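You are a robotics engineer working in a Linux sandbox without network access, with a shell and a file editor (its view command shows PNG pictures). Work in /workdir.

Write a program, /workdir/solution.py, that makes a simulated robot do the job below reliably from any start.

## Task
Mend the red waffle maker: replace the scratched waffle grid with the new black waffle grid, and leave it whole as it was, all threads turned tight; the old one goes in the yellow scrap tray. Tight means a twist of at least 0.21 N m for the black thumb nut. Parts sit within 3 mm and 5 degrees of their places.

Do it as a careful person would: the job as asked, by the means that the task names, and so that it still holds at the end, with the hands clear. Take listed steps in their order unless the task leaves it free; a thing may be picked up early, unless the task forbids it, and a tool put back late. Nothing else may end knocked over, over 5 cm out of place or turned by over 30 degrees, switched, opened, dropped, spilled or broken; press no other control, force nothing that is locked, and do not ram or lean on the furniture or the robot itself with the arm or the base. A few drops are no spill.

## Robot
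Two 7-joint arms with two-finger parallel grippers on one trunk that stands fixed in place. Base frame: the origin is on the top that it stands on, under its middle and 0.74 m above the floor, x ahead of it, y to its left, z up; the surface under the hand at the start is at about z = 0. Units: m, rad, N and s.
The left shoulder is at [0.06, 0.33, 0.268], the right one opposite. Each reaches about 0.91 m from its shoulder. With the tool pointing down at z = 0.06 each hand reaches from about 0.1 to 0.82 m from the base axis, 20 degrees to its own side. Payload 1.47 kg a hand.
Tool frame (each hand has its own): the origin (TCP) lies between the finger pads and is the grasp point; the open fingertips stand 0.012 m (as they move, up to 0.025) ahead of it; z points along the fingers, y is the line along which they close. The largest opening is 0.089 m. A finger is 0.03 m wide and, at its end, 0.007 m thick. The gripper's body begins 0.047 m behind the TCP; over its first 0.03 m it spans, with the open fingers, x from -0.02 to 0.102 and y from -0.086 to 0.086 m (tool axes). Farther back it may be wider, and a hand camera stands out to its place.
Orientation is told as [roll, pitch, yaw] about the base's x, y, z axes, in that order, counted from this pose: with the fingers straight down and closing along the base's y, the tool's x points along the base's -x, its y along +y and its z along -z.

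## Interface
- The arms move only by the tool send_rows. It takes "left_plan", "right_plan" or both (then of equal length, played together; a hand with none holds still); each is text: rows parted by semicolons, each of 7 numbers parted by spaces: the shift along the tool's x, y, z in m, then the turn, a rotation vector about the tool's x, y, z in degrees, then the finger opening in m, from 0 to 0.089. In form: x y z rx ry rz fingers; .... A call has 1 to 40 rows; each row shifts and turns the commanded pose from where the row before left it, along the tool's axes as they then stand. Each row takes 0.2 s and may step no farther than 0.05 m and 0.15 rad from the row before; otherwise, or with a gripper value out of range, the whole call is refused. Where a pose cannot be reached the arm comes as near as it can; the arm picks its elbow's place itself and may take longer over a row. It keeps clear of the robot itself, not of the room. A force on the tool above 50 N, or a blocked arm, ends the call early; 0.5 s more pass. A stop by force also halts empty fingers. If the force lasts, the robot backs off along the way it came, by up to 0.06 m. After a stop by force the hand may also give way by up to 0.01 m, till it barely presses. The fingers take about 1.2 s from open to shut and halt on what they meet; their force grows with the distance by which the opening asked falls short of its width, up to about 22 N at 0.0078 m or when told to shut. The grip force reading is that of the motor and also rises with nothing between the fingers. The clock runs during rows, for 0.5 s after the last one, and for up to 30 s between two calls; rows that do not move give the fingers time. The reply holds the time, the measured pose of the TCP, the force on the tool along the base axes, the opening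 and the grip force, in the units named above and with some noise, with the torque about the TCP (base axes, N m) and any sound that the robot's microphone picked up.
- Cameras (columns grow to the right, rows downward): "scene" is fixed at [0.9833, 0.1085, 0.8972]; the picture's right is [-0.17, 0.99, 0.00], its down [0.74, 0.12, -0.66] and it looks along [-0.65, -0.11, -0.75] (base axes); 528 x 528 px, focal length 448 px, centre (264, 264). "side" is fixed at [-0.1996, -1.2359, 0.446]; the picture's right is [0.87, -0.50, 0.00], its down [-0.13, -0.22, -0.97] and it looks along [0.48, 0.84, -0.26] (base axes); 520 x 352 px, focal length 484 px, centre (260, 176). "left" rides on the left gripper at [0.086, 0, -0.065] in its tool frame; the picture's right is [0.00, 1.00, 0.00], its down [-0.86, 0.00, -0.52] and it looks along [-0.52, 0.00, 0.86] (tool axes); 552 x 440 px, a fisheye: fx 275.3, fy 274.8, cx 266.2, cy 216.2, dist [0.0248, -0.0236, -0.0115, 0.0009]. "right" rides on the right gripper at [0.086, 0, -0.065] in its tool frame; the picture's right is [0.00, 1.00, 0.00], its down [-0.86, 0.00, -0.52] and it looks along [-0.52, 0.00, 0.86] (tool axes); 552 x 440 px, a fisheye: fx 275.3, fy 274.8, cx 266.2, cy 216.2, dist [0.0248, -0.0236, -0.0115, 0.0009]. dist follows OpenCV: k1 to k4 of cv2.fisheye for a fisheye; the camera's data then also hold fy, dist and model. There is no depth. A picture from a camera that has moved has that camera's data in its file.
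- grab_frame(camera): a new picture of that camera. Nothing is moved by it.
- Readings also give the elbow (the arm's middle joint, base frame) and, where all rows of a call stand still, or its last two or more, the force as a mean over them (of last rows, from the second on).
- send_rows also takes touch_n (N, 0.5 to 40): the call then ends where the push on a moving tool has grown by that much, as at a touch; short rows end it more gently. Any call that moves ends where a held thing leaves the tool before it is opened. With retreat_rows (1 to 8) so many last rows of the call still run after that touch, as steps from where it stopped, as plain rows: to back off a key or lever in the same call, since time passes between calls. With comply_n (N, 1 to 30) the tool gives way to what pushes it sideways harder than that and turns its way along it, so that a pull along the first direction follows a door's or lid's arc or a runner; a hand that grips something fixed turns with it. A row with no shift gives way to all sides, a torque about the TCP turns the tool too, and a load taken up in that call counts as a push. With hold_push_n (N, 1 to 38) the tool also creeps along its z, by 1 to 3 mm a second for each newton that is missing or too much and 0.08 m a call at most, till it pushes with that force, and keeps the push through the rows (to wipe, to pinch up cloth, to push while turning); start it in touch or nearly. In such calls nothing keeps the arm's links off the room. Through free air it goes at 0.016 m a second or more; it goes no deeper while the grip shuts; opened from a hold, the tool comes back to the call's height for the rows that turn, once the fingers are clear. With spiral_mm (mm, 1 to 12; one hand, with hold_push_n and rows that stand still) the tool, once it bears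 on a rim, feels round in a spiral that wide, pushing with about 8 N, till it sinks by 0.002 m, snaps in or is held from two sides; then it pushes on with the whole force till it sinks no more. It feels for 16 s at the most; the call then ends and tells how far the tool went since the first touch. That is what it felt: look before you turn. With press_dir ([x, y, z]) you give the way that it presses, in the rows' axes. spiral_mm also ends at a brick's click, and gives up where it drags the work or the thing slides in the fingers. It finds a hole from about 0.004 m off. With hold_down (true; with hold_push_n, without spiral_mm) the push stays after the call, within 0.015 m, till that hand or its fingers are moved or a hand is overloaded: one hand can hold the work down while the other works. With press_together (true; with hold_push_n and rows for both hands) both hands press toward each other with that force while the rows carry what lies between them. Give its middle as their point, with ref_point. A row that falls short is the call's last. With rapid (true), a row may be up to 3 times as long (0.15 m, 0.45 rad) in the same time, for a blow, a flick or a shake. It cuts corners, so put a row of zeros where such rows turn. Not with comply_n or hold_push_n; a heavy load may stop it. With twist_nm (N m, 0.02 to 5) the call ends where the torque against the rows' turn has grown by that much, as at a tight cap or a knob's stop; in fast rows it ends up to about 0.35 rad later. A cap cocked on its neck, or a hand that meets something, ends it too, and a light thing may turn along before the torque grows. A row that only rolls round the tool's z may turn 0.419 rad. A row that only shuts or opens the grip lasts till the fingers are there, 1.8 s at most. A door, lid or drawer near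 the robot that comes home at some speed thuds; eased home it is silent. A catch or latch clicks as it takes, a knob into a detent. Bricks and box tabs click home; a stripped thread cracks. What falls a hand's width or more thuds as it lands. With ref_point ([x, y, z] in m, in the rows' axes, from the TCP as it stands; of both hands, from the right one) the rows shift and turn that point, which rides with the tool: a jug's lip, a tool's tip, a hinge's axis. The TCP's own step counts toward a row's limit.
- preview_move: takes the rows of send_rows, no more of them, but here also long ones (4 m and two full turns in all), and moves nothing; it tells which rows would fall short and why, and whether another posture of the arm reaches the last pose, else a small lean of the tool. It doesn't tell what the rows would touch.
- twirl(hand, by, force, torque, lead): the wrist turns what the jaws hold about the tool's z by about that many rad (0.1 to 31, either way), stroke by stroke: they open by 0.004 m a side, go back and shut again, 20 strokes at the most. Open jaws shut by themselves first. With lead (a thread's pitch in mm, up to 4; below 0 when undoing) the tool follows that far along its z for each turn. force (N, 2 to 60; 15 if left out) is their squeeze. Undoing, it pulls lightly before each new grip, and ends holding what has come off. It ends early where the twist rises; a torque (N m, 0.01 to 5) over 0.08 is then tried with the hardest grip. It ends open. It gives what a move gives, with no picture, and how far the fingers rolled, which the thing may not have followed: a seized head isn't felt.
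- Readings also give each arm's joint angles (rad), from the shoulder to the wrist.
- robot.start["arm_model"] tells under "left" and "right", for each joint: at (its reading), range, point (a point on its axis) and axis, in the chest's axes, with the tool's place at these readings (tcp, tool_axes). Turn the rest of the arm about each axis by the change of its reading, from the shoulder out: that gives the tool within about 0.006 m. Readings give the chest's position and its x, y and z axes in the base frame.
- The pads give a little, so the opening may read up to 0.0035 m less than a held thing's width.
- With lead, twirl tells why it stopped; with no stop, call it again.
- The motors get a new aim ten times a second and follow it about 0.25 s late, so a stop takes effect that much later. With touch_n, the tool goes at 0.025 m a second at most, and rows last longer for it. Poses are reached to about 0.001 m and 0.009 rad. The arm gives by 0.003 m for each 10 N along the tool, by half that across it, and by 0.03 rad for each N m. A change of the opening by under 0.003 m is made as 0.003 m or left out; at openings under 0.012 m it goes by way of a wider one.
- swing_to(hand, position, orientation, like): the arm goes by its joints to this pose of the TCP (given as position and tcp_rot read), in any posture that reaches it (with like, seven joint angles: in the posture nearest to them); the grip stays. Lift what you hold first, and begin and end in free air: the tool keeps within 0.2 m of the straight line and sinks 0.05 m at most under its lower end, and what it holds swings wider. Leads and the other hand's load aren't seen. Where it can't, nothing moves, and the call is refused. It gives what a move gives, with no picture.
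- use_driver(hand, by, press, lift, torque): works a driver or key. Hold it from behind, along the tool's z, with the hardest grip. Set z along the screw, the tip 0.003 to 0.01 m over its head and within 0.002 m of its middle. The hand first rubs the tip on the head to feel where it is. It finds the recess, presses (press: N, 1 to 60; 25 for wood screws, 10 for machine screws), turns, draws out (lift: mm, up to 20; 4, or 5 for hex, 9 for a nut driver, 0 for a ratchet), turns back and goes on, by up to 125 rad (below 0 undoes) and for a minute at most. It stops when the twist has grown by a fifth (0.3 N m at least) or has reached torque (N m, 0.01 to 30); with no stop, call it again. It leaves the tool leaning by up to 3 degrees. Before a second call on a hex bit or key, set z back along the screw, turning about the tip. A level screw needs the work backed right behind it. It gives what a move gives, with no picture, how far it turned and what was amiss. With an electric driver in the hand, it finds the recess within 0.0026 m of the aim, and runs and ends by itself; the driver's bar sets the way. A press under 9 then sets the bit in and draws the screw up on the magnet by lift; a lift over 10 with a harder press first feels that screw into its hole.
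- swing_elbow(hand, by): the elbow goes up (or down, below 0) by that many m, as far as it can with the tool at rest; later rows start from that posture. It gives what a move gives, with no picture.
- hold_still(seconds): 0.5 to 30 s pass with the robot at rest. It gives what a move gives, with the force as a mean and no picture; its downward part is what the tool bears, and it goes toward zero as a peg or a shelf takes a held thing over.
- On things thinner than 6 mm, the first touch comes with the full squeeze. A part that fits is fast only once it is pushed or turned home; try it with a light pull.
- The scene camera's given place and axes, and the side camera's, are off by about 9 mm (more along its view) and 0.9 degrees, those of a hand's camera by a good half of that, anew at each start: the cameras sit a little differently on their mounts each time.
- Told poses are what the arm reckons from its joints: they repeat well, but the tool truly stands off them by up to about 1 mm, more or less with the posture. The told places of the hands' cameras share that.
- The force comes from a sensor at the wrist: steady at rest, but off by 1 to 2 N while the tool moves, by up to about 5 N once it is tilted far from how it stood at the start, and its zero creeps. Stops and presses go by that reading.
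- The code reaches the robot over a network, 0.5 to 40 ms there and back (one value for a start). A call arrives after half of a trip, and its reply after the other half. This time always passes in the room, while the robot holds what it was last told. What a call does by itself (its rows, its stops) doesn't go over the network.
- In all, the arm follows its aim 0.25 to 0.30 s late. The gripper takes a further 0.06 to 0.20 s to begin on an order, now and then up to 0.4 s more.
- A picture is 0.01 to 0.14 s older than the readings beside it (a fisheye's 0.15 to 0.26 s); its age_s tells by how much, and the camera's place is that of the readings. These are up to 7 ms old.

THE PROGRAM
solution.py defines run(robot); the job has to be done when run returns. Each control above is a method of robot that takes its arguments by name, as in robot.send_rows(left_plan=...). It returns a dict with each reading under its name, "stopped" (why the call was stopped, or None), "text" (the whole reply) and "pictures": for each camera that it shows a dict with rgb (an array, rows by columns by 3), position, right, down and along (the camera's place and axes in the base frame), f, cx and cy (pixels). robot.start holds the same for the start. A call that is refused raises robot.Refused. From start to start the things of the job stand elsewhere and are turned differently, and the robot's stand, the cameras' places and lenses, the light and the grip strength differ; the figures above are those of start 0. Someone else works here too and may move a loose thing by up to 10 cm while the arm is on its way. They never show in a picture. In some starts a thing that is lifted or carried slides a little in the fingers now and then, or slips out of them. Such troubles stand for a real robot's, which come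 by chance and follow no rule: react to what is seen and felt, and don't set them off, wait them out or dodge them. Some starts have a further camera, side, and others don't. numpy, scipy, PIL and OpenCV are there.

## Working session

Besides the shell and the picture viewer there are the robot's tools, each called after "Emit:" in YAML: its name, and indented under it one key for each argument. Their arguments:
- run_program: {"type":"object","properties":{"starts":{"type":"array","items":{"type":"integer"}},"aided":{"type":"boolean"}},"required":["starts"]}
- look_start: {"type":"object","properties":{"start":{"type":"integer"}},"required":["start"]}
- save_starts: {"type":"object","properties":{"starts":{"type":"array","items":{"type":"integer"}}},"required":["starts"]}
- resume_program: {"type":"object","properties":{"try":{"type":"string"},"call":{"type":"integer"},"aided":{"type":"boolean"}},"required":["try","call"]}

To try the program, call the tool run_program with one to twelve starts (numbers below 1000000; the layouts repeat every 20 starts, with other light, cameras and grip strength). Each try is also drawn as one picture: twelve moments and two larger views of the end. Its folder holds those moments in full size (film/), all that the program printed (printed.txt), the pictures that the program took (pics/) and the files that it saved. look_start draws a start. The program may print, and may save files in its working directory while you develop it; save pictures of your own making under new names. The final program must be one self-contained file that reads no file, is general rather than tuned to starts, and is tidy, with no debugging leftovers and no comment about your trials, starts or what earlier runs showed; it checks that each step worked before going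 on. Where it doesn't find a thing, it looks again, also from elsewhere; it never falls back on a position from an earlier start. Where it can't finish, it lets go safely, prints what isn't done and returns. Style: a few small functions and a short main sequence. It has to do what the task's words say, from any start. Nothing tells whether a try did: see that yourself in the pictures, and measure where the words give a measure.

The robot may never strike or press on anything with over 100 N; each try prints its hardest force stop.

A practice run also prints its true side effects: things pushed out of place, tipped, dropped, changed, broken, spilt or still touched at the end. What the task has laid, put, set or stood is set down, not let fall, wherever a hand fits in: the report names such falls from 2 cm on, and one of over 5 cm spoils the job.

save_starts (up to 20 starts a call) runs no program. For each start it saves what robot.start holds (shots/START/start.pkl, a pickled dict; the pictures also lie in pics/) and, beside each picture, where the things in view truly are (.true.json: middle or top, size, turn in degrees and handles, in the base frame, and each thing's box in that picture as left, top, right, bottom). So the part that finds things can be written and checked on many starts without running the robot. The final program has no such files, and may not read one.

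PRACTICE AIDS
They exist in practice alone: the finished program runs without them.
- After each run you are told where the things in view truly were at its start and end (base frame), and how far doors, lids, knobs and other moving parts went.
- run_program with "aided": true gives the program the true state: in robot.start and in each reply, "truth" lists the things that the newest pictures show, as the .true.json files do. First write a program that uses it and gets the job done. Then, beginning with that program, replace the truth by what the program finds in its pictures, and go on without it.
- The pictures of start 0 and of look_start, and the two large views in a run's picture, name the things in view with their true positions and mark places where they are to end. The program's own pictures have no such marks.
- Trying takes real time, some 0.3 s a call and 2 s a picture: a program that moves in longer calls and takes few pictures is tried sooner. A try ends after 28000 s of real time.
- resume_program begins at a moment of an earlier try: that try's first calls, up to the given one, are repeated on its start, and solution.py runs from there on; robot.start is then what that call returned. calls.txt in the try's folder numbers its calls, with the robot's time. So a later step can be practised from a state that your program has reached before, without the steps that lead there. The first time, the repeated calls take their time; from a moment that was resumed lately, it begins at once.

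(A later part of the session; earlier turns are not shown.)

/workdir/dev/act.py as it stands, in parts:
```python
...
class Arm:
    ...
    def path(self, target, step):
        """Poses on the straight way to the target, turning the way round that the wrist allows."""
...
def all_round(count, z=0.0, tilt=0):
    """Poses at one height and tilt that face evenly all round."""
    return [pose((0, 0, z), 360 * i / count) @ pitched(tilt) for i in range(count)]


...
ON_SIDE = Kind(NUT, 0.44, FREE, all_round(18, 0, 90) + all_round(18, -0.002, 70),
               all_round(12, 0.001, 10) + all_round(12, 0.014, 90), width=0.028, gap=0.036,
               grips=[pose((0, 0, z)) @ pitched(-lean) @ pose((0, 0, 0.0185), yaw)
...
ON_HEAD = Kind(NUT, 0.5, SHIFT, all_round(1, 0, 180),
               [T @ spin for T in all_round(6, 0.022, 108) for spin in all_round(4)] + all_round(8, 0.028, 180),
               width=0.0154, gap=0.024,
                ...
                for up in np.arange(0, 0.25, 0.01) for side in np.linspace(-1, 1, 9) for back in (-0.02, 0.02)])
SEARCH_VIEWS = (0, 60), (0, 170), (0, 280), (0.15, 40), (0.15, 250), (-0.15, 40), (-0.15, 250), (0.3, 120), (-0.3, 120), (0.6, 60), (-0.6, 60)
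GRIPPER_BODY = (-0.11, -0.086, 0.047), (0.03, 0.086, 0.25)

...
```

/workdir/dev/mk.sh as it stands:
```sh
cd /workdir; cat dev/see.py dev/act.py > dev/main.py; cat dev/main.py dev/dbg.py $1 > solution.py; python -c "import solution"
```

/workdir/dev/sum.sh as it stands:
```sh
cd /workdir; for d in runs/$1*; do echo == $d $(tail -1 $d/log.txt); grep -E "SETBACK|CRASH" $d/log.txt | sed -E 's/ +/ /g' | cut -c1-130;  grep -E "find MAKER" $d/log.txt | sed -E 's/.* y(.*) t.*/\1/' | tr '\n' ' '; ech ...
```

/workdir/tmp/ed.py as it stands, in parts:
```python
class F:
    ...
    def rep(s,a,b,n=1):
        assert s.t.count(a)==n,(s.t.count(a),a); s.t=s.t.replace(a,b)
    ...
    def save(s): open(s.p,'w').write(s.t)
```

```bash
cd /workdir && sed -n 305,365p dev/act.py
```

```text
            self.withdraw()
        for arm, part in ((self.right, self.tray), (self.left, self.new)):
            self.calibrate(arm)
            part.pose = self.maker.pose @ pose((-0.03, 0.3 * arm.sign, 0))
        for part, seat in zip((self.old, self.ring, *self.nuts), (GRID_SEAT, RING_SEAT, *NUT_SEATS)):
            part.pose, part.lost = self.maker.pose @ seat, False
        self.search(self.tray)
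        self.search(self.new)

    def accept(self, part, kind, T, score):
        """Take a find as the part's pose, unless it is doubtful."""
        part.lost = score < kind.sure
        if kind is MAKER_KIND:
            T = T @ pose(yaw=180 * (T[0, 0] < 0))
        if kind is ON_SIDE:
            T = pose(T[:3, 3], np.degrees(np.arctan2(T[1, 2], T[0, 2]))) @ pitched(tilt_of(T))
        if not part.lost:
            part.kind, part.pose = kind, T
        return not part.lost

    def spot(self, part, shots):
        """Find the part in these pictures, at or near its known pose."""
        kind = part.kind
        guesses = [raised(part.pose, rise) for rise in ((0, -0.006, 0.006) if 2 in kind.free else (0,))]
        turns = range(-6, 7, 2) if 5 in kind.free else (0,)
        return self.accept(part, kind, *find(shots, kind.shape, guesses, 0.012, turns, kind.free))

    def close_look(self, part):
        """Measure the part under the hand; a nut is too small to show its height from one side only."""
        arm = self.arm
        if part not in self.nuts:
            return self.spot(part, [arm.look()])
        x, y, z = (part.pose @ NUT_MIDDLE)[:3, 3]
        view = pose((x, y, max(z + 0.088, 0.125)), yaw_of(arm.aim))
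        shots = []
        for turn in (-80 * arm.sign * np.sign(arm.wrist(view) or 1), 0):
            arm.go(view @ pose(yaw=turn))
            shots.append(arm.look())
        return self.spot(part, shots)

    def sight_nut(self, nut, shots, middle):
        """Look closely at what two pictures show as a nut, however it lies, if the hand can safely get there."""
        lid, finds = placed(self.maker.pose, LID), []
        for xyz in np.vstack([dark_spots(shots[-1], placed(middle, (0, 0, z)), 0.25) for z in (0.014, 0.071, 0.089)]):
            if xyz[0] > 0.12 and 0.11 < norm((lid - xyz)[:, :2], axis=1).min() < 0.45:
                for kind in (UPRIGHT, ON_SIDE, ON_HEAD):
                    T, score = find(shots[-1:], NUT, [pose(xyz) @ lie @ inv(NUT_MIDDLE) for lie in kind.lies], 0.01, tries=24)
                    finds += [(kind, T, min(score, fit([other], NUT, T)[1])) for other in shots[:-1]]
        if finds and self.accept(nut, *max(finds, key=by_score)):
            nut.lost = True
            self.travel(self.arm.within_reach(moved_to(self.arm.aim, (*nut.pose[:2, 3], 0.2))))
            self.close_look(nut)

    def search(self, part):
        """Look for a part from above: round the place where it was last, then from farther and farther along."""
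        last, kind, part.lost, shots = part.pose, part.kind, True, []
        for shift, yaw in SEARCH_VIEWS:
            view = (self.maker.pose if shift else last)[0, 3], np.clip(last[1, 3] + shift, -0.65, 0.65), 0.24
            self.work_near(view)
            shots.append(self.view_from(view, yaw))
            for other in self.others(part):
```

```bash
cd /workdir && ls runs | tail -20; cat tmp/x.py; cat dev/lg.sh; cat tmp/ed.py
```

```text
019_start5
020_start10
020_start11
020_start12
020_start13
020_start15
020_start16
020_start17
020_start18
020_start4
020_start6
020_start8
020_start9
021_start5
022_start5
023_start5
024_start5
025_start5
026_start9
027_start9

def run(robot):
    b=_restore(robot,STATE); nut=b.nuts[1]; rng=np.random.default_rng(SEED)
    for k in range(N):
        try:
            g=b.pick_up(nut,b.maker.pose@pose((XS[k],-.11,0.07))); b.carry(g)
            b.arm.go(nudged(b.arm.aim,np.r_[0,0,0,rng.normal(0,.08,2),0])); b.let_go()
            r=robot.grab_frame(camera=b.arm.side); print(k,[(t['centre'],t['yaw'],t['tilt']) for t in r['truth'] if 'nut' in t['name']],_st['calls'])
            b.persist(b.move,nut,b.maker,NUT_RESTS[1]); print('  ok',_st['calls'])
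        except Exception as e: print('FAIL',_tb.format_exc()[-200:]); break
STATE='/workdir/runs/020_start9/state_181.pkl'; SEED=3; N=6; XS=[-.04,-.06,-.08,-.05,-.003,-.03]
#!/bin/sh
# usage: lg.sh run from to [width]
awk -v a=$2 -v b=$3 '$1>=a && $1<=b' /workdir/runs/$1/log.txt | sed -E 's/ +/ /g' | cut -c1-${4:-230}
class F:
    def __init__(s,p): s.p=p; s.t=open(p).read()
    def rep(s,a,b,n=1):
        assert s.t.count(a)==n,(s.t.count(a),a); s.t=s.t.replace(a,b)
    def between(s,a,b,new):
        i=s.t.index(a); j=s.t.index(b,i); s.t=s.t[:i]+new+s.t[j:]
    def save(s): open(s.p,'w').write(s.t)
```

```bash
cd /workdir && sed -n 262,312p dev/act.py; grep -nE "SETBACK|choose_grip ->|free_spot ->|search|pick_up" runs/027_start9/log.txt | sed -E 's/ +/ /g' | cut -c1-170 | head -70
```

```text
            arm.use("swing_to", position=place, orientation=[0, 0, float(np.radians(yaw))], like=REST_JOINTS)

    def work_with(self, arm):
        if arm is not self.arm:
            self.withdraw()
        self.arm = arm

    def work_near(self, xyz):
        if abs(self.arm.reach(pose(xyz))) > 0.55:
            self.work_with(min(self.arms, key=lambda arm: abs(arm.reach(pose(xyz)))))

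    # ------------------------------------------------------------ finding things

    def find_maker(self):
        """Find the maker roughly, by its grid and its steel plate, from where the hands are and then from elsewhere."""
        for shift in (0, 0.15, -0.3, 0.45):
            for arm in self.arms:
                if shift:
                    arm.go(moved_to(arm.aim, (*arm.aim[:2, 3], 0.38)))
                    arm.go(pose((0.33, arm.sign * np.clip(arm.sign * arm.aim[1, 3] + shift, 0.12, 0.5), 0.38), 30 * arm.sign))
                shot = arm.look()
                guesses = [pose((*arm.pose[:2, 3], z)) for z in (0.05, 0.062, 0.074)]
                grid, score = find([shot], GRID, guesses, 0.3, range(-45, 45, 2), LEVEL)
                if score > 0.45 and fit([shot], MAKER, grid @ inv(GRID_SEAT))[1] > 0.35:
                    self.maker.pose, self.maker.lost = raised(grid, -grid[2, 3]), False
                    return
        raise Setback("the waffle maker is not to be seen")

    def calibrate(self, arm):
        """Work out how the camera sits on this hand."""
        self.work_with(arm)
        views = (0, 0, 0.24, 40), (0, 0.11, 0.17, 90), (0, -0.11, 0.17, 90), (-0.02, 0, 0.19, 180), (-0.01, 0, 0.17, 260)
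        shots = [self.view_from(placed(self.maker.pose, xyz), yaw) for *xyz, yaw in views]
        mount, maker = calibrated(shots, self.maker.pose)
        checks = [fit([shot], GRID, maker @ GRID_SEAT) for shot in shots]
        if any(score < 0.4 or apart(grid, maker @ GRID_SEAT) > 0.002 for grid, score in checks):
            raise Setback(f"the pictures of the {arm.side} camera do not agree with each other")
        arm.mount, self.maker.pose = mount, maker

    def survey(self):
        """Find everything before anything is taken apart."""
        self.find_maker()
        for self.arm in self.arms:
            self.withdraw()
        for arm, part in ((self.right, self.tray), (self.left, self.new)):
            self.calibrate(arm)
            part.pose = self.maker.pose @ pose((-0.03, 0.3 * arm.sign, 0))
        for part, seat in zip((self.old, self.ring, *self.nuts), (GRID_SEAT, RING_SEAT, *NUT_SEATS)):
            part.pose, part.lost = self.maker.pose @ seat, False
        self.search(self.tray)
        self.search(self.new)
1: 0 0.0 pick_up (right thumb nut <0.2746 -0.1097 0.0700 y0.0 t0.0>)
4: 0 0.0 choose_grip -> (right 1 <0.0000 0.0000 0.0000 y0.0 t0.0>)
31: 15 620.4 pick_up -> <0.2746 -0.1097 0.0700 y0.0 t0.0>
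50: 23 632.6 search (right thumb nut)
55: 26 635.6 PIC 5 search <0.2816 -0.1175 0.2394 y-59.8 t0.2>
73: 29 641.4 PIC 6 search <0.2811 -0.1176 0.2394 y-170.0 t0.0>
83: 33 647.6 PIC 7 search <0.2815 -0.1178 0.2394 y80.1 t0.1>
128: 54 681.8 free_spot -> <0.5596 0.2704 0.0000 y0.0 t0.0>
129: 54 681.8 pick_up (right thumb nut <0.5596 0.2704 0.0000 y0.0 t0.0>)
132: 54 681.8 choose_grip -> (left 8 <0.0000 0.0000 0.0280 y0.0 t180.0>)
152: 68 704.3 SETBACK the fingers do not get round the right thumb nut
166: 74 715.8 free_spot -> <0.5596 0.2704 0.0000 y0.0 t0.0>
167: 74 715.8 pick_up (right thumb nut <0.5596 0.2704 0.0000 y0.0 t0.0>)
170: 74 715.8 choose_grip -> (left 13 <0.0000 0.0000 0.0280 y0.0 t180.0>)
197: 91 742.6 pick_up -> <0.5596 0.2704 0.0280 y0.0 t180.0>
212: 99 764.9 search (right thumb nut)
218: 103 769.9 PIC 17 search <0.5596 0.2699 0.2402 y60.1 t0.2>
242: 106 776.8 PIC 18 search <0.5597 0.2698 0.2399 y169.9 t0.0>
281: 113 788.7 free_spot -> <0.5596 0.2704 0.0000 y0.0 t0.0>
282: 113 788.7 pick_up (right thumb nut <0.5596 0.2704 0.0000 y0.0 t0.0>)
285: 113 788.7 choose_grip -> (left 1 <0.0000 0.0000 0.0220 y90.0 t108.0>)
310: 128 814.0 pick_up -> <0.5596 0.2704 0.0220 y90.0 t108.0>
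323: 134 827.9 search (right thumb nut)
329: 138 836.2 PIC 24 search <0.5606 0.2696 0.2404 y60.0 t0.0>
358: 142 844.2 PIC 25 search <0.5595 0.2714 0.2401 y169.8 t0.2>
401: 150 857.2 free_spot -> <0.5596 0.2704 0.0000 y0.0 t0.0>
402: 150 857.2 pick_up (right thumb nut <0.5596 0.2704 0.0000 y0.0 t0.0>)
405: 150 857.2 choose_grip -> (left 1 <0.0000 0.0000 0.0010 y0.0 t10.0>)
425: 162 875.4 SETBACK the fingers do not get round the right thumb nut
439: 168 885.9 free_spot -> <0.5596 0.2704 0.0000 y0.0 t0.0>
440: 168 885.9 pick_up (right thumb nut <0.5596 0.2704 0.0000 y0.0 t0.0>)
443: 168 885.9 choose_grip -> (left 3 <0.0000 0.0000 0.0140 y0.0 t90.0>)
471: 184 909.9 pick_up -> <0.5596 0.2704 0.0140 y0.0 t90.0>
484: 190 920.7 search (right thumb nut)
490: 194 924.5 PIC 33 search <0.5602 0.2704 0.2397 y60.4 t0.2>
515: 197 931.3 PIC 34 search <0.5601 0.2703 0.2397 y169.9 t0.1>
557: 204 942.9 free_spot -> <0.5596 0.2704 0.0000 y0.0 t0.0>
558: 204 942.9 pick_up (right thumb nut <0.5596 0.2704 0.0000 y0.0 t0.0>)
561: 204 942.9 choose_grip -> (left 1 <0.0000 0.0000 0.0010 y0.0 t10.0>)
580: 215 960.4 SETBACK the fingers do not get round the right thumb nut
593: 220 969.3 free_spot -> <0.5596 0.2704 0.0000 y0.0 t0.0>
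594: 220 969.3 pick_up (right thumb nut <0.5596 0.2704 0.0000 y0.0 t0.0>)
597: 220 969.3 choose_grip -> (left 3 <0.0000 0.0000 0.0140 y0.0 t90.0>)
625: 236 993.2 pick_up -> <0.5596 0.2704 0.0140 y0.0 t90.0>
638: 242 1003.7 search (right thumb nut)
644: 246 1007.5 PIC 42 search <0.5597 0.2709 0.2403 y59.9 t0.2>
669: 249 1014.1 PIC 43 search <0.5596 0.2711 0.2398 y169.9 t0.1>
711: 256 1025.7 free_spot -> <0.5596 0.2704 0.0000 y0.0 t0.0>
712: 256 1025.7 pick_up (right thumb nut <0.5596 0.2704 0.0000 y0.0 t0.0>)
715: 256 1025.7 choose_grip -> (left 1 <0.0000 0.0000 0.0010 y0.0 t10.0>)
734: 267 1043.3 SETBACK the fingers do not get round the right thumb nut
747: 272 1052.2 free_spot -> <0.5596 0.2704 0.0000 y0.0 t0.0>
748: 272 1052.2 pick_up (right thumb nut <0.5596 0.2704 0.0000 y0.0 t0.0>)
751: 272 1052.2 choose_grip -> (left 3 <0.0000 0.0000 0.0140 y0.0 t90.0>)
779: 288 1075.6 pick_up -> <0.5596 0.2704 0.0140 y0.0 t90.0>
792: 294 1086.5 search (right thumb nut)
798: 298 1090.3 PIC 51 search <0.5600 0.2704 0.2394 y60.0 t0.2>
823: 301 1097.0 PIC 52 search <0.5597 0.2709 0.2398 y170.0 t0.0>
865: 308 1108.6 free_spot -> <0.5596 0.2704 0.0000 y0.0 t0.0>
866: 308 1108.6 pick_up (right thumb nut <0.5596 0.2704 0.0000 y0.0 t0.0>)
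869: 308 1108.6 choose_grip -> (left 1 <0.0000 0.0000 0.0010 y0.0 t10.0>)
888: 319 1126.0 SETBACK the fingers do not get round the right thumb nut
901: 324 1134.7 free_spot -> <0.5596 0.2704 0.0000 y0.0 t0.0>
902: 324 1134.7 pick_up (right thumb nut <0.5596 0.2704 0.0000 y0.0 t0.0>)
905: 324 1134.7 choose_grip -> (left 3 <0.0000 0.0000 0.0140 y0.0 t90.0>)
933: 340 1158.9 pick_up -> <0.5596 0.2704 0.0140 y0.0 t90.0>
946: 346 1169.7 search (right thumb nut)
952: 350 1173.6 PIC 60 search <0.5591 0.2710 0.2405 y59.6 t0.3>
980: 353 1180.5 PIC 61 search <0.5593 0.2707 0.2399 y169.9 t0.2>
1022: 360 1192.3 free_spot -> <0.5596 0.2704 0.0000 y0.0 t0.0>
```

```bash
cd /workdir && python - <<'E'
import sys; sys.path.insert(0,'tmp')
from ed import F
f=F('dev/act.py')
f.rep("all_round(12, 0.001, 10) + all_round(12, 0.014, 90), width","all_round(12, 0.001, 10) + all_round(12, 0.014, 90)[4:9], width")
f.rep("[T @ spin for T in all_round(6, 0.022, 108) for spin in all_round(4)]","[T @ spin for T in all_round(8, 0.022, 108)[2:7] for spin in all_round(4)]")
f.rep("""SEARCH_VIEWS = (0, 60), (0, 170), (0, 280), (0.15, 40), (0.15, 250), (-0.15, 40), (-0.15, 250), (0.3, 120), (-0.3, 120), (0.6, 60), (-0.6, 60)
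""","""SEARCH_VIEWS = [(0, 60), (0, 170), (0, 280), (0.15, 40), (0.15, 250), (-0.15, 40), (-0.15, 250),
                (0.3, 120), (-0.3, 120), (0.6, 60), (-0.6, 60)]
""")
f.save()
E
sh dev/mk.sh && tail -5 solution.py
```

```text
def run(robot):
    t = _time.time()
    try: _run(_Robot(robot))
    except Exception: _log('CRASH', _tb.format_exc()); print('CRASH', _tb.format_exc()[-600:])
    _log('END real %.0f s' % (_time.time() - t))
```

Emit:
run_program:
  starts: [21,39,20,22,23,25,27,34,44,46,48,49]
  aided: false

```text
start 21: the program ran to its end; ended at 1778 s after 744 calls; force stops 0; side effects: none; picture: runs/028_start21/film.png
truly, at the start (base frame, m): black waffle grid middle [0.265, 0.328, 0.009], turned -42.0 degrees; batter drip ring middle [0.365, 0.0, 0.077], turned -90.0 degrees; black thumb nut middle [0.365, 0.11, 0.085], turned -90.0 degrees; black thumb nut middle [0.365, -0.11, 0.085], turned -90.0 degrees; scratched waffle grid middle [0.365, 0.0, 0.071], turned -90.0 degrees; scrap top [0.265, -0.309, 0.004], turned -93.0 degrees; red waffle maker lid middle [0.52, 0.0, 0.206], turned to 112.0 degrees (shut 0.0, open 112.0); red waffle maker middle [0.37, 0.0, 0.055], turned -90.0 degrees; yellow scrap tray middle [0.265, -0.309, 0.015], turned -93.0 degrees; waffle maker leaflet middle [0.571, -0.378, 0.133], turned -91.0 degrees
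truly, at the end (base frame, m): black waffle grid middle [0.365, 0.0, 0.071], turned -90.0 degrees; batter drip ring middle [0.364, 0.0, 0.076], turned -90.0 degrees; black thumb nut middle [0.365, 0.11, 0.085], turned 123.0 degrees; black thumb nut middle [0.365, -0.11, 0.085], turned -90.0 degrees; scratched waffle grid middle [0.265, -0.309, 0.013], turned -93.0 degrees; scrap top [0.265, -0.309, 0.004], turned -93.0 degrees; strawberry pan middle [0.295, 0.631, 0.03], turned -90.0 degrees; chocolate chip pan middle [0.295, 0.723, 0.03], turned -90.0 degrees; topping lid middle [0.44, 0.631, 0.013], turned -90.0 degrees; topping lid middle [0.44, 0.723, 0.013], turned -90.0 degrees; blueberry pan middle [0.295, 0.815, 0.03], turned -90.0 degrees; waffle maker leaflet middle [0.571, -0.378, 0.133], turned -91.0 degrees; topping lid middle [0.44, 0.815, 0.013], turned -90.0 degrees; yellow scrap tray middle [0.265, -0.309, 0.015], turned -93.0 degrees
truly, parts that move: red waffle maker lid turns from 0 (shut) to 112 (open) degrees: 112 at the start, 112 to 112 on the way, 112 at the end
The waffle maker is mended.

start 39: the program ran to its end; ended at 1370 s after 483 calls; force stops 0; side effects: none; picture: runs/028_start39/film.png
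truly, at the start (base frame, m): black waffle grid middle [0.348, 0.334, 0.009], turned -84.0 degrees; batter drip ring middle [0.365, 0.0, 0.077], turned -90.0 degrees; black thumb nut middle [0.365, 0.11, 0.085], turned -90.0 degrees; black thumb nut middle [0.365, -0.11, 0.085], turned -90.0 degrees; scratched waffle grid middle [0.365, 0.0, 0.071], turned -90.0 degrees; scrap top [0.343, -0.337, 0.004], turned -64.0 degrees; red waffle maker lid middle [0.52, 0.0, 0.206], turned to 112.0 degrees (shut 0.0, open 112.0); red waffle maker middle [0.37, 0.0, 0.055], turned -90.0 degrees; waffle maker leaflet middle [0.618, -0.296, 0.133], turned -89.0 degrees; yellow scrap tray middle [0.343, -0.337, 0.015], turned -64.0 degrees
truly, at the end (base frame, m): black waffle grid middle [0.365, 0.0, 0.071], turned -90.0 degrees; batter drip ring middle [0.366, -0.001, 0.076], turned -90.0 degrees; black thumb nut middle [0.365, 0.11, 0.085], turned 127.0 degrees; black thumb nut middle [0.365, -0.11, 0.085], turned -86.0 degrees; scratched waffle grid middle [0.344, -0.338, 0.013], turned 117.0 degrees; scrap top [0.343, -0.337, 0.004], turned -64.0 degrees; strawberry pan middle [0.295, 0.631, 0.03], turned -90.0 degrees; chocolate chip pan middle [0.295, 0.723, 0.03], turned -90.0 degrees; topping lid middle [0.44, 0.631, 0.013], turned -90.0 degrees; topping lid middle [0.44, 0.723, 0.013], turned -90.0 degrees; blueberry pan middle [0.295, 0.815, 0.03], turned -90.0 degrees; yellow scrap tray middle [0.343, -0.337, 0.015], turned -64.0 degrees; topping lid middle [0.44, 0.815, 0.013], turned -90.0 degrees
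truly, parts that move: red waffle maker lid turns from 0 (shut) to 112 (open) degrees: 112 at the start, 112 to 112 on the way, 112 at the end
The waffle maker is mended.

start 20: the program ran to its end; ended at 1373 s after 488 calls; force stops 0; side effects: none; picture: runs/028_start20/film.png
truly, at the start (base frame, m): black waffle grid middle [0.381, 0.38, 0.009], turned -170.0 degrees; batter drip ring middle [0.365, 0.0, 0.077], turned -90.0 degrees; black thumb nut middle [0.365, 0.11, 0.085], turned -90.0 degrees; black thumb nut middle [0.365, -0.11, 0.085], turned -90.0 degrees; scratched waffle grid middle [0.365, 0.0, 0.071], turned -90.0 degrees; scrap top [0.282, -0.316, 0.004], turned -105.0 degrees; red waffle maker lid middle [0.52, 0.0, 0.206], turned to 112.0 degrees (shut 0.0, open 112.0); red waffle maker middle [0.37, 0.0, 0.055], turned -90.0 degrees; waffle maker leaflet middle [0.617, -0.237, 0.133], turned -88.0 degrees; yellow scrap tray middle [0.282, -0.316, 0.015], turned -105.0 degrees
truly, at the end (base frame, m): black waffle grid middle [0.365, 0.0, 0.071], turned 90.0 degrees; batter drip ring middle [0.366, 0.0, 0.076], turned -90.0 degrees; black thumb nut middle [0.365, 0.11, 0.085], turned 129.0 degrees; black thumb nut middle [0.365, -0.11, 0.085], turned -80.0 degrees; scratched waffle grid middle [0.282, -0.314, 0.013], turned -104.0 degrees; scrap top [0.282, -0.316, 0.004], turned -105.0 degrees; strawberry pan middle [0.295, 0.631, 0.03], turned -90.0 degrees; chocolate chip pan middle [0.295, 0.723, 0.03], turned -90.0 degrees; topping lid middle [0.44, 0.631, 0.013], turned -90.0 degrees; topping lid middle [0.44, 0.723, 0.013], turned -90.0 degrees; blueberry pan middle [0.295, 0.815, 0.03],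 turned -90.0 degrees; topping lid middle [0.44, 0.815, 0.013], turned -90.0 degrees; yellow scrap tray middle [0.282, -0.316, 0.015], turned -105.0 degrees
truly, parts that move: red waffle maker lid turns from 0 (shut) to 112 (open) degrees: 112 at the start, 112 to 112 on the way, 112 at the end
The waffle maker is mended.

start 22: the program ran to its end; ended at 1320 s after 449 calls; force stops 0; side effects: none; picture: runs/028_start22/film.png
truly, at the start (base frame, m): black waffle grid middle [0.247, 0.348, 0.009], turned 108.0 degrees; batter drip ring middle [0.365, 0.0, 0.077], turned -90.0 degrees; black thumb nut middle [0.365, 0.11, 0.085], turned -90.0 degrees; black thumb nut middle [0.365, -0.11, 0.085], turned -90.0 degrees; scratched waffle grid middle [0.365, 0.0, 0.071], turned -90.0 degrees; scrap top [0.328, -0.326, 0.004], turned -102.0 degrees; red waffle maker lid middle [0.52, 0.0, 0.206], turned to 112.0 degrees (shut 0.0, open 112.0); red waffle maker middle [0.37, 0.0, 0.055], turned -90.0 degrees; yellow scrap tray middle [0.328, -0.326, 0.015], turned -102.0 degrees; waffle maker leaflet middle [0.63, -0.368, 0.133], turned -91.0 degrees
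truly, at the end (base frame, m): black waffle grid middle [0.365, 0.001, 0.071], turned 90.0 degrees; batter drip ring middle [0.365, 0.0, 0.076], turned -90.0 degrees; black thumb nut middle [0.365, 0.11, 0.085], turned 125.0 degrees; black thumb nut middle [0.365, -0.11, 0.085], turned -83.0 degrees; scratched waffle grid middle [0.328, -0.325, 0.013], turned -103.0 degrees; scrap top [0.328, -0.326, 0.004], turned -102.0 degrees; strawberry pan middle [0.295, 0.631, 0.03], turned -90.0 degrees; chocolate chip pan middle [0.295, 0.723, 0.03], turned -90.0 degrees; topping lid middle [0.44, 0.631, 0.013], turned -90.0 degrees; topping lid middle [0.44, 0.723, 0.013], turned -90.0 degrees; blueberry pan middle [0.295, 0.815, 0.03], turned -90.0 degrees; topping lid middle [0.44, 0.815, 0.013], turned -90.0 degrees; yellow scrap tray middle [0.328, -0.326, 0.015], turned -102.0 degrees; waffle maker leaflet middle [0.63, -0.368, 0.133], turned -91.0 degrees
truly, parts that move: red waffle maker lid turns from 0 (shut) to 112 (open) degrees: 112 at the start, 112 to 112 on the way, 112 at the end
The waffle maker is mended.

start 23: the program ran to its end; ended at 1321 s after 454 calls; force stops 0; side effects: none; picture: runs/028_start23/film.png
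truly, at the start (base frame, m): black waffle grid middle [0.385, 0.291, 0.009], turned -40.0 degrees; batter drip ring middle [0.365, -0.05, 0.077], turned -90.0 degrees; black thumb nut middle [0.365, 0.06, 0.085], turned -90.0 degrees; black thumb nut middle [0.365, -0.16, 0.085], turned -90.0 degrees; scratched waffle grid middle [0.365, -0.05, 0.071], turned -90.0 degrees; scrap top [0.294, -0.347, 0.004], turned -94.0 degrees; red waffle maker lid middle [0.52, -0.05, 0.206], turned to 112.0 degrees (shut 0.0, open 112.0); red waffle maker middle [0.37, -0.05, 0.055], turned -90.0 degrees; waffle maker leaflet middle [0.623, -0.329, 0.133], turned -92.0 degrees; yellow scrap tray middle [0.294, -0.347, 0.015], turned -94.0 degrees
truly, at the end (base frame, m): black waffle grid middle [0.365, -0.051, 0.071], turned -90.0 degrees; batter drip ring middle [0.366, -0.05, 0.076], turned -90.0 degrees; black thumb nut middle [0.365, 0.06, 0.085], turned 117.0 degrees; black thumb nut middle [0.365, -0.16, 0.085], turned -89.0 degrees; scratched waffle grid middle [0.294, -0.348, 0.013], turned -94.0 degrees; scrap top [0.294, -0.347, 0.004], turned -94.0 degrees; strawberry pan middle [0.295, 0.581, 0.03], turned -90.0 degrees; chocolate chip pan middle [0.295, 0.673, 0.03], turned -90.0 degrees; topping lid middle [0.44, 0.581, 0.013], turned -90.0 degrees; topping lid middle [0.44, 0.673, 0.013], turned -90.0 degrees; blueberry pan middle [0.295, 0.765, 0.03], turned -90.0 degrees; topping lid middle [0.44, 0.765, 0.013], turned -90.0 degrees; yellow scrap tray middle [0.294, -0.347, 0.015], turned -94.0 degrees; waffle maker leaflet middle [0.623, -0.329, 0.133], turned -92.0 degrees
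truly, parts that move: red waffle maker lid turns from 0 (shut) to 112 (open) degrees: 112 at the start, 112 to 112 on the way, 112 at the end
The waffle maker is mended.

start 25: the program ran to its end; ended at 1368 s after 480 calls; force stops 0; side effects: none; picture: runs/028_start25/film.png
truly, at the start (base frame, m): black waffle grid middle [0.334, 0.229, 0.009], turned -111.0 degrees; batter drip ring middle [0.365, -0.1, 0.077], turned -90.0 degrees; black thumb nut middle [0.365, 0.01, 0.085], turned -90.0 degrees; black thumb nut middle [0.365, -0.21, 0.085], turned -90.0 degrees; scratched waffle grid middle [0.365, -0.1, 0.071], turned -90.0 degrees; scrap top [0.345, -0.457, 0.004], turned -69.0 degrees; red waffle maker lid middle [0.52, -0.1, 0.206], turned to 112.0 degrees (shut 0.0, open 112.0); red waffle maker middle [0.37, -0.1, 0.055], turned -90.0 degrees; waffle maker leaflet middle [0.615, -0.444, 0.133], turned -91.0 degrees; yellow scrap tray middle [0.345, -0.457, 0.015], turned -69.0 degrees
truly, at the end (base frame, m): black waffle grid middle [0.365, -0.1, 0.071], turned 90.0 degrees; batter drip ring middle [0.365, -0.101, 0.076], turned -90.0 degrees; black thumb nut middle [0.365, 0.01, 0.085], turned 104.0 degrees; black thumb nut middle [0.365, -0.21, 0.085], turned -105.0 degrees; scratched waffle grid middle [0.345, -0.459, 0.013], turned 111.0 degrees; scrap top [0.345, -0.457, 0.004], turned -69.0 degrees; chocolate chip pan middle [0.295, 0.623, 0.03], turned -90.0 degrees; strawberry pan middle [0.295, 0.531, 0.03], turned -90.0 degrees; blueberry pan middle [0.295, 0.715, 0.03], turned -90.0 degrees; topping lid middle [0.44, 0.623, 0.013], turned -90.0 degrees; topping lid middle [0.44, 0.531, 0.013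], turned -90.0 degrees; yellow scrap tray middle [0.345, -0.457, 0.015], turned -69.0 degrees; topping lid middle [0.44, 0.715, 0.013], turned -90.0 degrees; waffle maker leaflet middle [0.615, -0.444, 0.133], turned -91.0 degrees; topping cooler leaflet middle [0.634, 0.84, 0.133], turned -90.0 degrees
truly, parts that move: red waffle maker lid turns from 0 (shut) to 112 (open) degrees: 112 at the start, 112 to 112 on the way, 112 at the end
The waffle maker is mended.

start 27: the program ran to its end; ended at 1482 s after 547 calls; force stops 0; side effects: none; picture: runs/028_start27/film.png
truly, at the start (base frame, m): black waffle grid middle [0.198, 0.108, 0.009], turned 11.0 degrees; batter drip ring middle [0.315, -0.25, 0.077], turned -90.0 degrees; black thumb nut middle [0.315, -0.14, 0.085], turned -90.0 degrees; black thumb nut middle [0.315, -0.36, 0.085], turned -90.0 degrees; scratched waffle grid middle [0.315, -0.25, 0.071], turned -90.0 degrees; scrap top [0.181, -0.557, 0.004], turned -94.0 degrees; red waffle maker lid middle [0.47, -0.25, 0.206], turned to 112.0 degrees (shut 0.0, open 112.0); waffle maker leaflet middle [0.57, -0.589, 0.133], turned -89.0 degrees; red waffle maker middle [0.32, -0.25, 0.055], turned -90.0 degrees; yellow scrap tray middle [0.181, -0.557, 0.015], turned -94.0 degrees
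truly, at the end (base frame, m): black waffle grid middle [0.315, -0.251, 0.071], turned -90.0 degrees; batter drip ring middle [0.315, -0.25, 0.076], turned -90.0 degrees; black thumb nut middle [0.315, -0.14, 0.085], turned 117.0 degrees; black thumb nut middle [0.315, -0.36, 0.085], turned 132.0 degrees; scratched waffle grid middle [0.181, -0.558, 0.013], turned -93.0 degrees; scrap top [0.181, -0.557, 0.004], turned -94.0 degrees; blueberry pan middle [0.245, 0.565, 0.03], turned -90.0 degrees; chocolate chip pan middle [0.245, 0.473, 0.03], turned -90.0 degrees; topping lid middle [0.39, 0.565, 0.013], turned -90.0 degrees; yellow scrap tray middle [0.181, -0.557, 0.015], turned -94.0 degrees; topping lid middle [0.39, 0.473, 0.013], turned -90.0 degrees; strawberry pan middle [0.245, 0.381, 0.03], turned -90.0 degrees; waffle maker leaflet middle [0.57, -0.589, 0.133], turned -89.0 degrees; topping lid middle [0.39, 0.381, 0.013], turned -90.0 degrees; topping cooler leaflet middle [0.584, 0.69, 0.133], turned -90.0 degrees; red waffle maker lid middle [0.47, -0.25, 0.206], turned to 112.0 degrees (shut 0.0, open 112.0)
truly, parts that move: red waffle maker lid turns from 0 (shut) to 112 (open) degrees: 112 at the start, 112 to 112 on the way, 112 at the end
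The waffle maker is mended.

start 34: the program ran to its end; ended at 1491 s after 568 calls; force stops 0; side effects: none; picture: runs/028_start34/film.png
truly, at the start (base frame, m): black waffle grid middle [0.399, 0.366, 0.009], turned -2.0 degrees; batter drip ring middle [0.365, 0.05, 0.077], turned -90.0 degrees; black thumb nut middle [0.365, 0.16, 0.085], turned -90.0 degrees; black thumb nut middle [0.365, -0.06, 0.085], turned -90.0 degrees; scratched waffle grid middle [0.365, 0.05, 0.071], turned -90.0 degrees; scrap top [0.334, -0.279, 0.004], turned -100.0 degrees; red waffle maker lid middle [0.52, 0.05, 0.206], turned to 112.0 degrees (shut 0.0, open 112.0); red waffle maker middle [0.37, 0.05, 0.055], turned -90.0 degrees; yellow scrap tray middle [0.334, -0.279, 0.015], turned -100.0 degrees; waffle maker leaflet middle [0.614, -0.292, 0.133], turned -93.0 degrees
truly, at the end (base frame, m): black waffle grid middle [0.365, 0.051, 0.071], turned -90.0 degrees; batter drip ring middle [0.365, 0.05, 0.076], turned -90.0 degrees; black thumb nut middle [0.365, 0.16, 0.085], turned 41.0 degrees; black thumb nut middle [0.365, -0.06, 0.085], turned 111.0 degrees; scratched waffle grid middle [0.334, -0.279, 0.013], turned -100.0 degrees; scrap top [0.334, -0.279, 0.004], turned -100.0 degrees; strawberry pan middle [0.295, 0.681, 0.03], turned -90.0 degrees; topping lid middle [0.44, 0.681, 0.013], turned -90.0 degrees; yellow scrap tray middle [0.334, -0.279, 0.015], turned -100.0 degrees
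truly, parts that move: red waffle maker lid turns from 0 (shut) to 112 (open) degrees: 112 at the start, 112 to 112 on the way, 112 at the end
The waffle maker is mended.

start 44: the program ran to its end; ended at 1343 s after 474 calls; force stops 0; side effects: none; picture: runs/028_start44/film.png
truly, at the start (base frame, m): black waffle grid middle [0.359, 0.358, 0.009], turned 165.0 degrees; batter drip ring middle [0.365, 0.05, 0.077], turned -90.0 degrees; black thumb nut middle [0.365, 0.16, 0.085], turned -90.0 degrees; black thumb nut middle [0.365, -0.06, 0.085], turned -90.0 degrees; scratched waffle grid middle [0.365, 0.05, 0.071], turned -90.0 degrees; scrap top [0.3, -0.281, 0.004], turned -89.0 degrees; red waffle maker lid middle [0.52, 0.05, 0.206], turned to 112.0 degrees (shut 0.0, open 112.0); red waffle maker middle [0.37, 0.05, 0.055], turned -90.0 degrees; yellow scrap tray middle [0.3, -0.281, 0.015], turned -89.0 degrees; waffle maker leaflet middle [0.573, -0.317, 0.133], turned -88.0 degrees
truly, at the end (base frame, m): black waffle grid middle [0.365, 0.05, 0.071], turned 90.0 degrees; batter drip ring middle [0.365, 0.049, 0.076], turned -90.0 degrees; black thumb nut middle [0.365, 0.16, 0.085], turned 42.0 degrees; black thumb nut middle [0.365, -0.06, 0.085], turned 97.0 degrees; scratched waffle grid middle [0.3, -0.281, 0.013], turned -89.0 degrees; scrap top [0.3, -0.281, 0.004], turned -89.0 degrees; waffle maker leaflet middle [0.573, -0.317, 0.133], turned -88.0 degrees; yellow scrap tray middle [0.3, -0.281, 0.015], turned -89.0 degrees
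truly, parts that move: red waffle maker lid turns from 0 (shut) to 112 (open) degrees: 112 at the start, 112 to 112 on the way, 112 at the end
The waffle maker is mended.

start 46: the program ran to its end; ended at 1351 s after 470 calls; force stops 0; side effects: none; picture: runs/028_start46/film.png
truly, at the start (base frame, m): black waffle grid middle [0.243, 0.145, 0.009], turned -48.0 degrees; batter drip ring middle [0.365, -0.2, 0.077], turned -90.0 degrees; black thumb nut middle [0.365, -0.09, 0.085], turned -90.0 degrees; black thumb nut middle [0.365, -0.31, 0.085], turned -90.0 degrees; scratched waffle grid middle [0.365, -0.2, 0.071], turned -90.0 degrees; scrap top [0.337, -0.522, 0.004], turned -100.0 degrees; red waffle maker lid middle [0.52, -0.2, 0.206], turned to 112.0 degrees (shut 0.0, open 112.0); waffle maker leaflet middle [0.619, -0.462, 0.133], turned -91.0 degrees; red waffle maker middle [0.37, -0.2, 0.055], turned -90.0 degrees; yellow scrap tray middle [0.337, -0.522, 0.015], turned -100.0 degrees
truly, at the end (base frame, m): black waffle grid middle [0.365, -0.2, 0.071], turned -90.0 degrees; batter drip ring middle [0.365, -0.199, 0.076], turned -90.0 degrees; black thumb nut middle [0.365, -0.09, 0.085], turned -93.0 degrees; black thumb nut middle [0.365, -0.31, 0.085], turned -49.0 degrees; scratched waffle grid middle [0.336, -0.523, 0.013], turned -100.0 degrees; scrap top [0.337, -0.522, 0.004], turned -100.0 degrees; chocolate chip pan middle [0.295, 0.523, 0.03], turned -90.0 degrees; yellow scrap tray middle [0.337, -0.522, 0.015], turned -100.0 degrees; topping lid middle [0.44, 0.523, 0.013], turned -90.0 degrees; strawberry pan middle [0.295, 0.431, 0.03], turned -90.0 degrees; topping lid middle [0.44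, 0.431, 0.013], turned -90.0 degrees; waffle maker leaflet middle [0.619, -0.462, 0.133], turned -91.0 degrees; topping cooler leaflet middle [0.634, 0.74, 0.133], turned -90.0 degrees; red waffle maker lid middle [0.52, -0.2, 0.206], turned to 112.0 degrees (shut 0.0, open 112.0)
truly, parts that move: red waffle maker lid turns from 0 (shut) to 112 (open) degrees: 112 at the start, 112 to 112 on the way, 112 at the end
The waffle maker is mended.

start 48: the program ran to its end; ended at 1406 s after 499 calls; force stops 0; side effects: none; picture: runs/028_start48/film.png
truly, at the start (base frame, m): black waffle grid middle [0.213, 0.025, 0.009], turned -76.0 degrees; batter drip ring middle [0.365, -0.3, 0.077], turned -90.0 degrees; black thumb nut middle [0.365, -0.19, 0.085], turned -90.0 degrees; black thumb nut middle [0.365, -0.41, 0.085], turned -90.0 degrees; scratched waffle grid middle [0.365, -0.3, 0.071], turned -90.0 degrees; scrap top [0.204, -0.621, 0.004], turned -62.0 degrees; red waffle maker lid middle [0.52, -0.3, 0.206], turned to 112.0 degrees (shut 0.0, open 112.0); red waffle maker middle [0.37, -0.3, 0.055], turned -90.0 degrees; waffle maker leaflet middle [0.596, -0.673, 0.133], turned -92.0 degrees; yellow scrap tray middle [0.204, -0.621, 0.015], turned -62.0 degrees
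truly, at the end (base frame, m): black waffle grid middle [0.365, -0.3, 0.071], turned -90.0 degrees; batter drip ring middle [0.365, -0.299, 0.076], turned -90.0 degrees; black thumb nut middle [0.365, -0.19, 0.085], turned 116.0 degrees; black thumb nut middle [0.365, -0.41, 0.085], turned 99.0 degrees; scratched waffle grid middle [0.205, -0.622, 0.013], turned 118.0 degrees; scrap top [0.204, -0.621, 0.004], turned -62.0 degrees; blueberry pan middle [0.295, 0.515, 0.03], turned -90.0 degrees; topping lid middle [0.44, 0.515, 0.013], turned -90.0 degrees; chocolate chip pan middle [0.295, 0.423, 0.03], turned -90.0 degrees; yellow scrap tray middle [0.204, -0.621, 0.015], turned -62.0 degrees; waffle maker leaflet middle [0.596, -0.673, 0.133], turned -92.0 degrees; topping lid middle [0.44, 0.423, 0.013], turned -90.0 degrees; red waffle maker lid middle [0.52, -0.3, 0.206], turned to 112.0 degrees (shut 0.0, open 112.0); topping cooler leaflet middle [0.634, 0.64, 0.133], turned -90.0 degrees; strawberry pan middle [0.295, 0.331, 0.03], turned -90.0 degrees; red waffle maker middle [0.37, -0.3, 0.055], turned -90.0 degrees
truly, parts that move: red waffle maker lid turns from 0 (shut) to 112 (open) degrees: 112 at the start, 112 to 112 on the way, 112 at the end
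The waffle maker is mended.

start 49: the program ran to its end; ended at 1352 s after 466 calls; force stops 0; side effects: none; picture: runs/028_start49/film.png
truly, at the start (base frame, m): black waffle grid middle [0.35, 0.306, 0.009], turned 60.0 degrees; batter drip ring middle [0.315, 0.0, 0.077], turned -90.0 degrees; black thumb nut middle [0.315, 0.11, 0.085], turned -90.0 degrees; black thumb nut middle [0.315, -0.11, 0.085], turned -90.0 degrees; scratched waffle grid middle [0.315, 0.0, 0.071], turned -90.0 degrees; scrap top [0.274, -0.318, 0.004], turned -101.0 degrees; red waffle maker lid middle [0.47, 0.0, 0.206], turned to 112.0 degrees (shut 0.0, open 112.0); red waffle maker middle [0.32, 0.0, 0.055], turned -90.0 degrees; waffle maker leaflet middle [0.573, -0.331, 0.133], turned -88.0 degrees; yellow scrap tray middle [0.274, -0.318, 0.015], turned -101.0 degrees
truly, at the end (base frame, m): black waffle grid middle [0.315, 0.0, 0.071], turned -90.0 degrees; batter drip ring middle [0.315, 0.0, 0.076], turned -90.0 degrees; black thumb nut middle [0.315, 0.11, 0.085], turned 28.0 degrees; black thumb nut middle [0.315, -0.11, 0.085], turned -69.0 degrees; scratched waffle grid middle [0.275, -0.316, 0.013], turned -102.0 degrees; scrap top [0.274, -0.318, 0.004], turned -101.0 degrees; strawberry pan middle [0.245, 0.631, 0.03], turned -90.0 degrees; yellow scrap tray middle [0.274, -0.318, 0.015], turned -101.0 degrees; waffle maker leaflet middle [0.573, -0.331, 0.133], turned -88.0 degrees
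truly, parts that move: red waffle maker lid turns from 0 (shut) to 112 (open) degrees: 112 at the start, 112 to 112 on the way, 112 at the end
The waffle maker is mended.
```

```bash
cd /workdir && sh dev/sum.sh 028
```

```text
== runs/028_start20 488 1372.6 END real 1667 s
 265 742.6 SETBACK the fingers do not get round the new grid
 279 762.6 SETBACK the new grid is no longer where it was
0.1 -0.1 0.1 0.1 0.1 0.1 0.1 0.1 -0.1 
0.0009 0.0023 0.0005 -0.0002 | -0.0004 | 0.0036 | 0.0030 -0.0001 | 0.0010 
== runs/028_start21 744 1777.6 END real 2223 s
 386 908.5 SETBACK the drip ring does not go over the studs
 511 1104.6 SETBACK stopped in row 2 (left hand): the held thing left the tool; the commanded pose is now the measured one
0.1 0.0 0.1 0.1 0.1 0.1 0.1 0.1 0.1 0.0 
0.0001 0.0016 0.0011 0.0003 | 0.0003 | 0.0129 0.0190 0.0179 0.0176 0.0143 0.0158 0.0135 0.0147 0.0147 0.0098 0.0173 0.0172 0.0137 0.0136 0.0103 0.0145 0.0137 0.0140 0.0145 0.0143 0.0161 0.0100 0.0105 0.0194 | 0.0120 0.0120 0.0121 0.0123 0.0119 0.0142 0.0134 0.0131 0.0126 0.0085 0.0139 0.0140 0.0110 0.0109 0.0074 0.0140 0.0124 0.0111 0.0091 0.0137 0.0177 0.0094 0.0187 | 0.0140 0.0150 0.0149 0.0141 0.0161 0.0143 0.0115 0.0153 0.0154 0.0161 0.0147 0.0134 0.0157 0.0172 0.0006 | 0.0026 | 0.0007 
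== runs/028_start22 449 1319.9 END real 1566 s
0.0 -0.0 0.0 0.0 0.0 0.1 
0.0003 0.0003 0.0012 0.0005 | -0.0003 | 0.0012 | 0.0038 0.0009 | 0.0010 
== runs/028_start23 454 1320.5 END real 1578 s
0.0 0.1 0.0 0.0 0.0 0.1 
0.0012 0.0003 0.0017 -0.0002 | 0.0179 0.0008 | 0.0017 | 0.0039 0.0042 0.0006 | 0.0021 
== runs/028_start25 480 1368.3 END real 1617 s
 264 745.1 SETBACK the fingers missed the new grid
0.0 0.0 0.0 0.0 0.0 0.0 0.0 0.0 
0.0014 0.0027 0.0014 0.0000 | 0.0007 | -0.0005 | 0.0015 | 0.0046 0.0013 
== runs/028_start27 547 1481.7 END real 1766 s
 313 828.9 SETBACK stopped in row 5 (left hand): the held thing left the tool; the commanded pose is now the measured one
 347 880.5 SETBACK stopped in row 6 (left hand): the held thing left the tool; the commanded pose is now the measured one
0.1 0.0 0.0 -0.0 -0.0 -0.0 -0.0 0.1 0.0 0.1 
0.0017 0.0009 0.0004 -0.0000 | 0.0000 | 0.0091 0.0097 0.0074 -0.0006 | 0.0009 | 0.0008 
== runs/028_start34 568 1491.2 END real 1795 s
 380 894.6 SETBACK the drip ring does not go over the studs
0.1 0.1 0.1 0.1 0.1 0.1 0.1 0.1 
0.0012 0.0022 0.0018 -0.0003 | 0.0005 | 0.0161 0.0153 0.0149 0.0143 0.0164 0.0162 0.0150 0.0147 0.0162 0.0159 0.0155 0.0145 0.0162 0.0146 0.0159 0.0154 0.0148 0.0147 0.0169 0.0164 0.0161 0.0166 0.0152 0.0168 | 0.0126 0.0012 | 0.0011 | 0.0012 
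== runs/028_start39 483 1370.4 END real 1671 s
 265 747.6 SETBACK the fingers missed the new grid
0.1 -0.2 0.2 0.1 0.1 0.1 0.1 -0.1 
0.0011 0.0017 0.0010 -0.0001 | -0.0003 | 0.0154 0.0146 0.0136 0.0020 | 0.0013 | 0.0005 
== runs/028_start44 474 1343.5 END real 1626 s
 258 710.5 SETBACK the new grid is no longer where it was
0.0 0.0 0.0 0.0 0.0 0.0 0.0 0.0 
0.0011 0.0009 0.0015 -0.0000 | -0.0001 | 0.0104 0.0138 0.0012 | 0.0038 0.0004 | 0.0005 
== runs/028_start46 470 1351.4 END real 1640 s
 289 796.2 SETBACK stopped in row 6 (right hand): the held thing left the tool; the commanded pose is now the measured one
-0.0 -0.1 0.0 -0.1 -0.0 -0.0 -0.0 -0.0 
0.0010 0.0010 0.0014 0.0001 | -0.0003 | 0.0013 | 0.0007 | 0.0007 
== runs/028_start48 499 1406.2 END real 1705 s
 287 769.1 SETBACK the fingers missed the drip ring
0.2 0.2 0.2 0.2 0.2 0.2 0.2 0.2 
0.0018 0.0016 0.0021 0.0002 | 0.0066 | 0.0235 0.0174 0.0179 0.0185 0.0123 0.0091 0.0044 | 0.0003 | 0.0011 
== runs/028_start49 466 1352.5 END real 1651 s
0.2 0.1 0.2 0.2 0.2 0.1 
0.0010 0.0019 0.0017 0.0001 | 0.0004 | 0.0118 0.0110 0.0086 0.0017 | 0.0006 | 0.0005 
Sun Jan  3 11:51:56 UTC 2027
```

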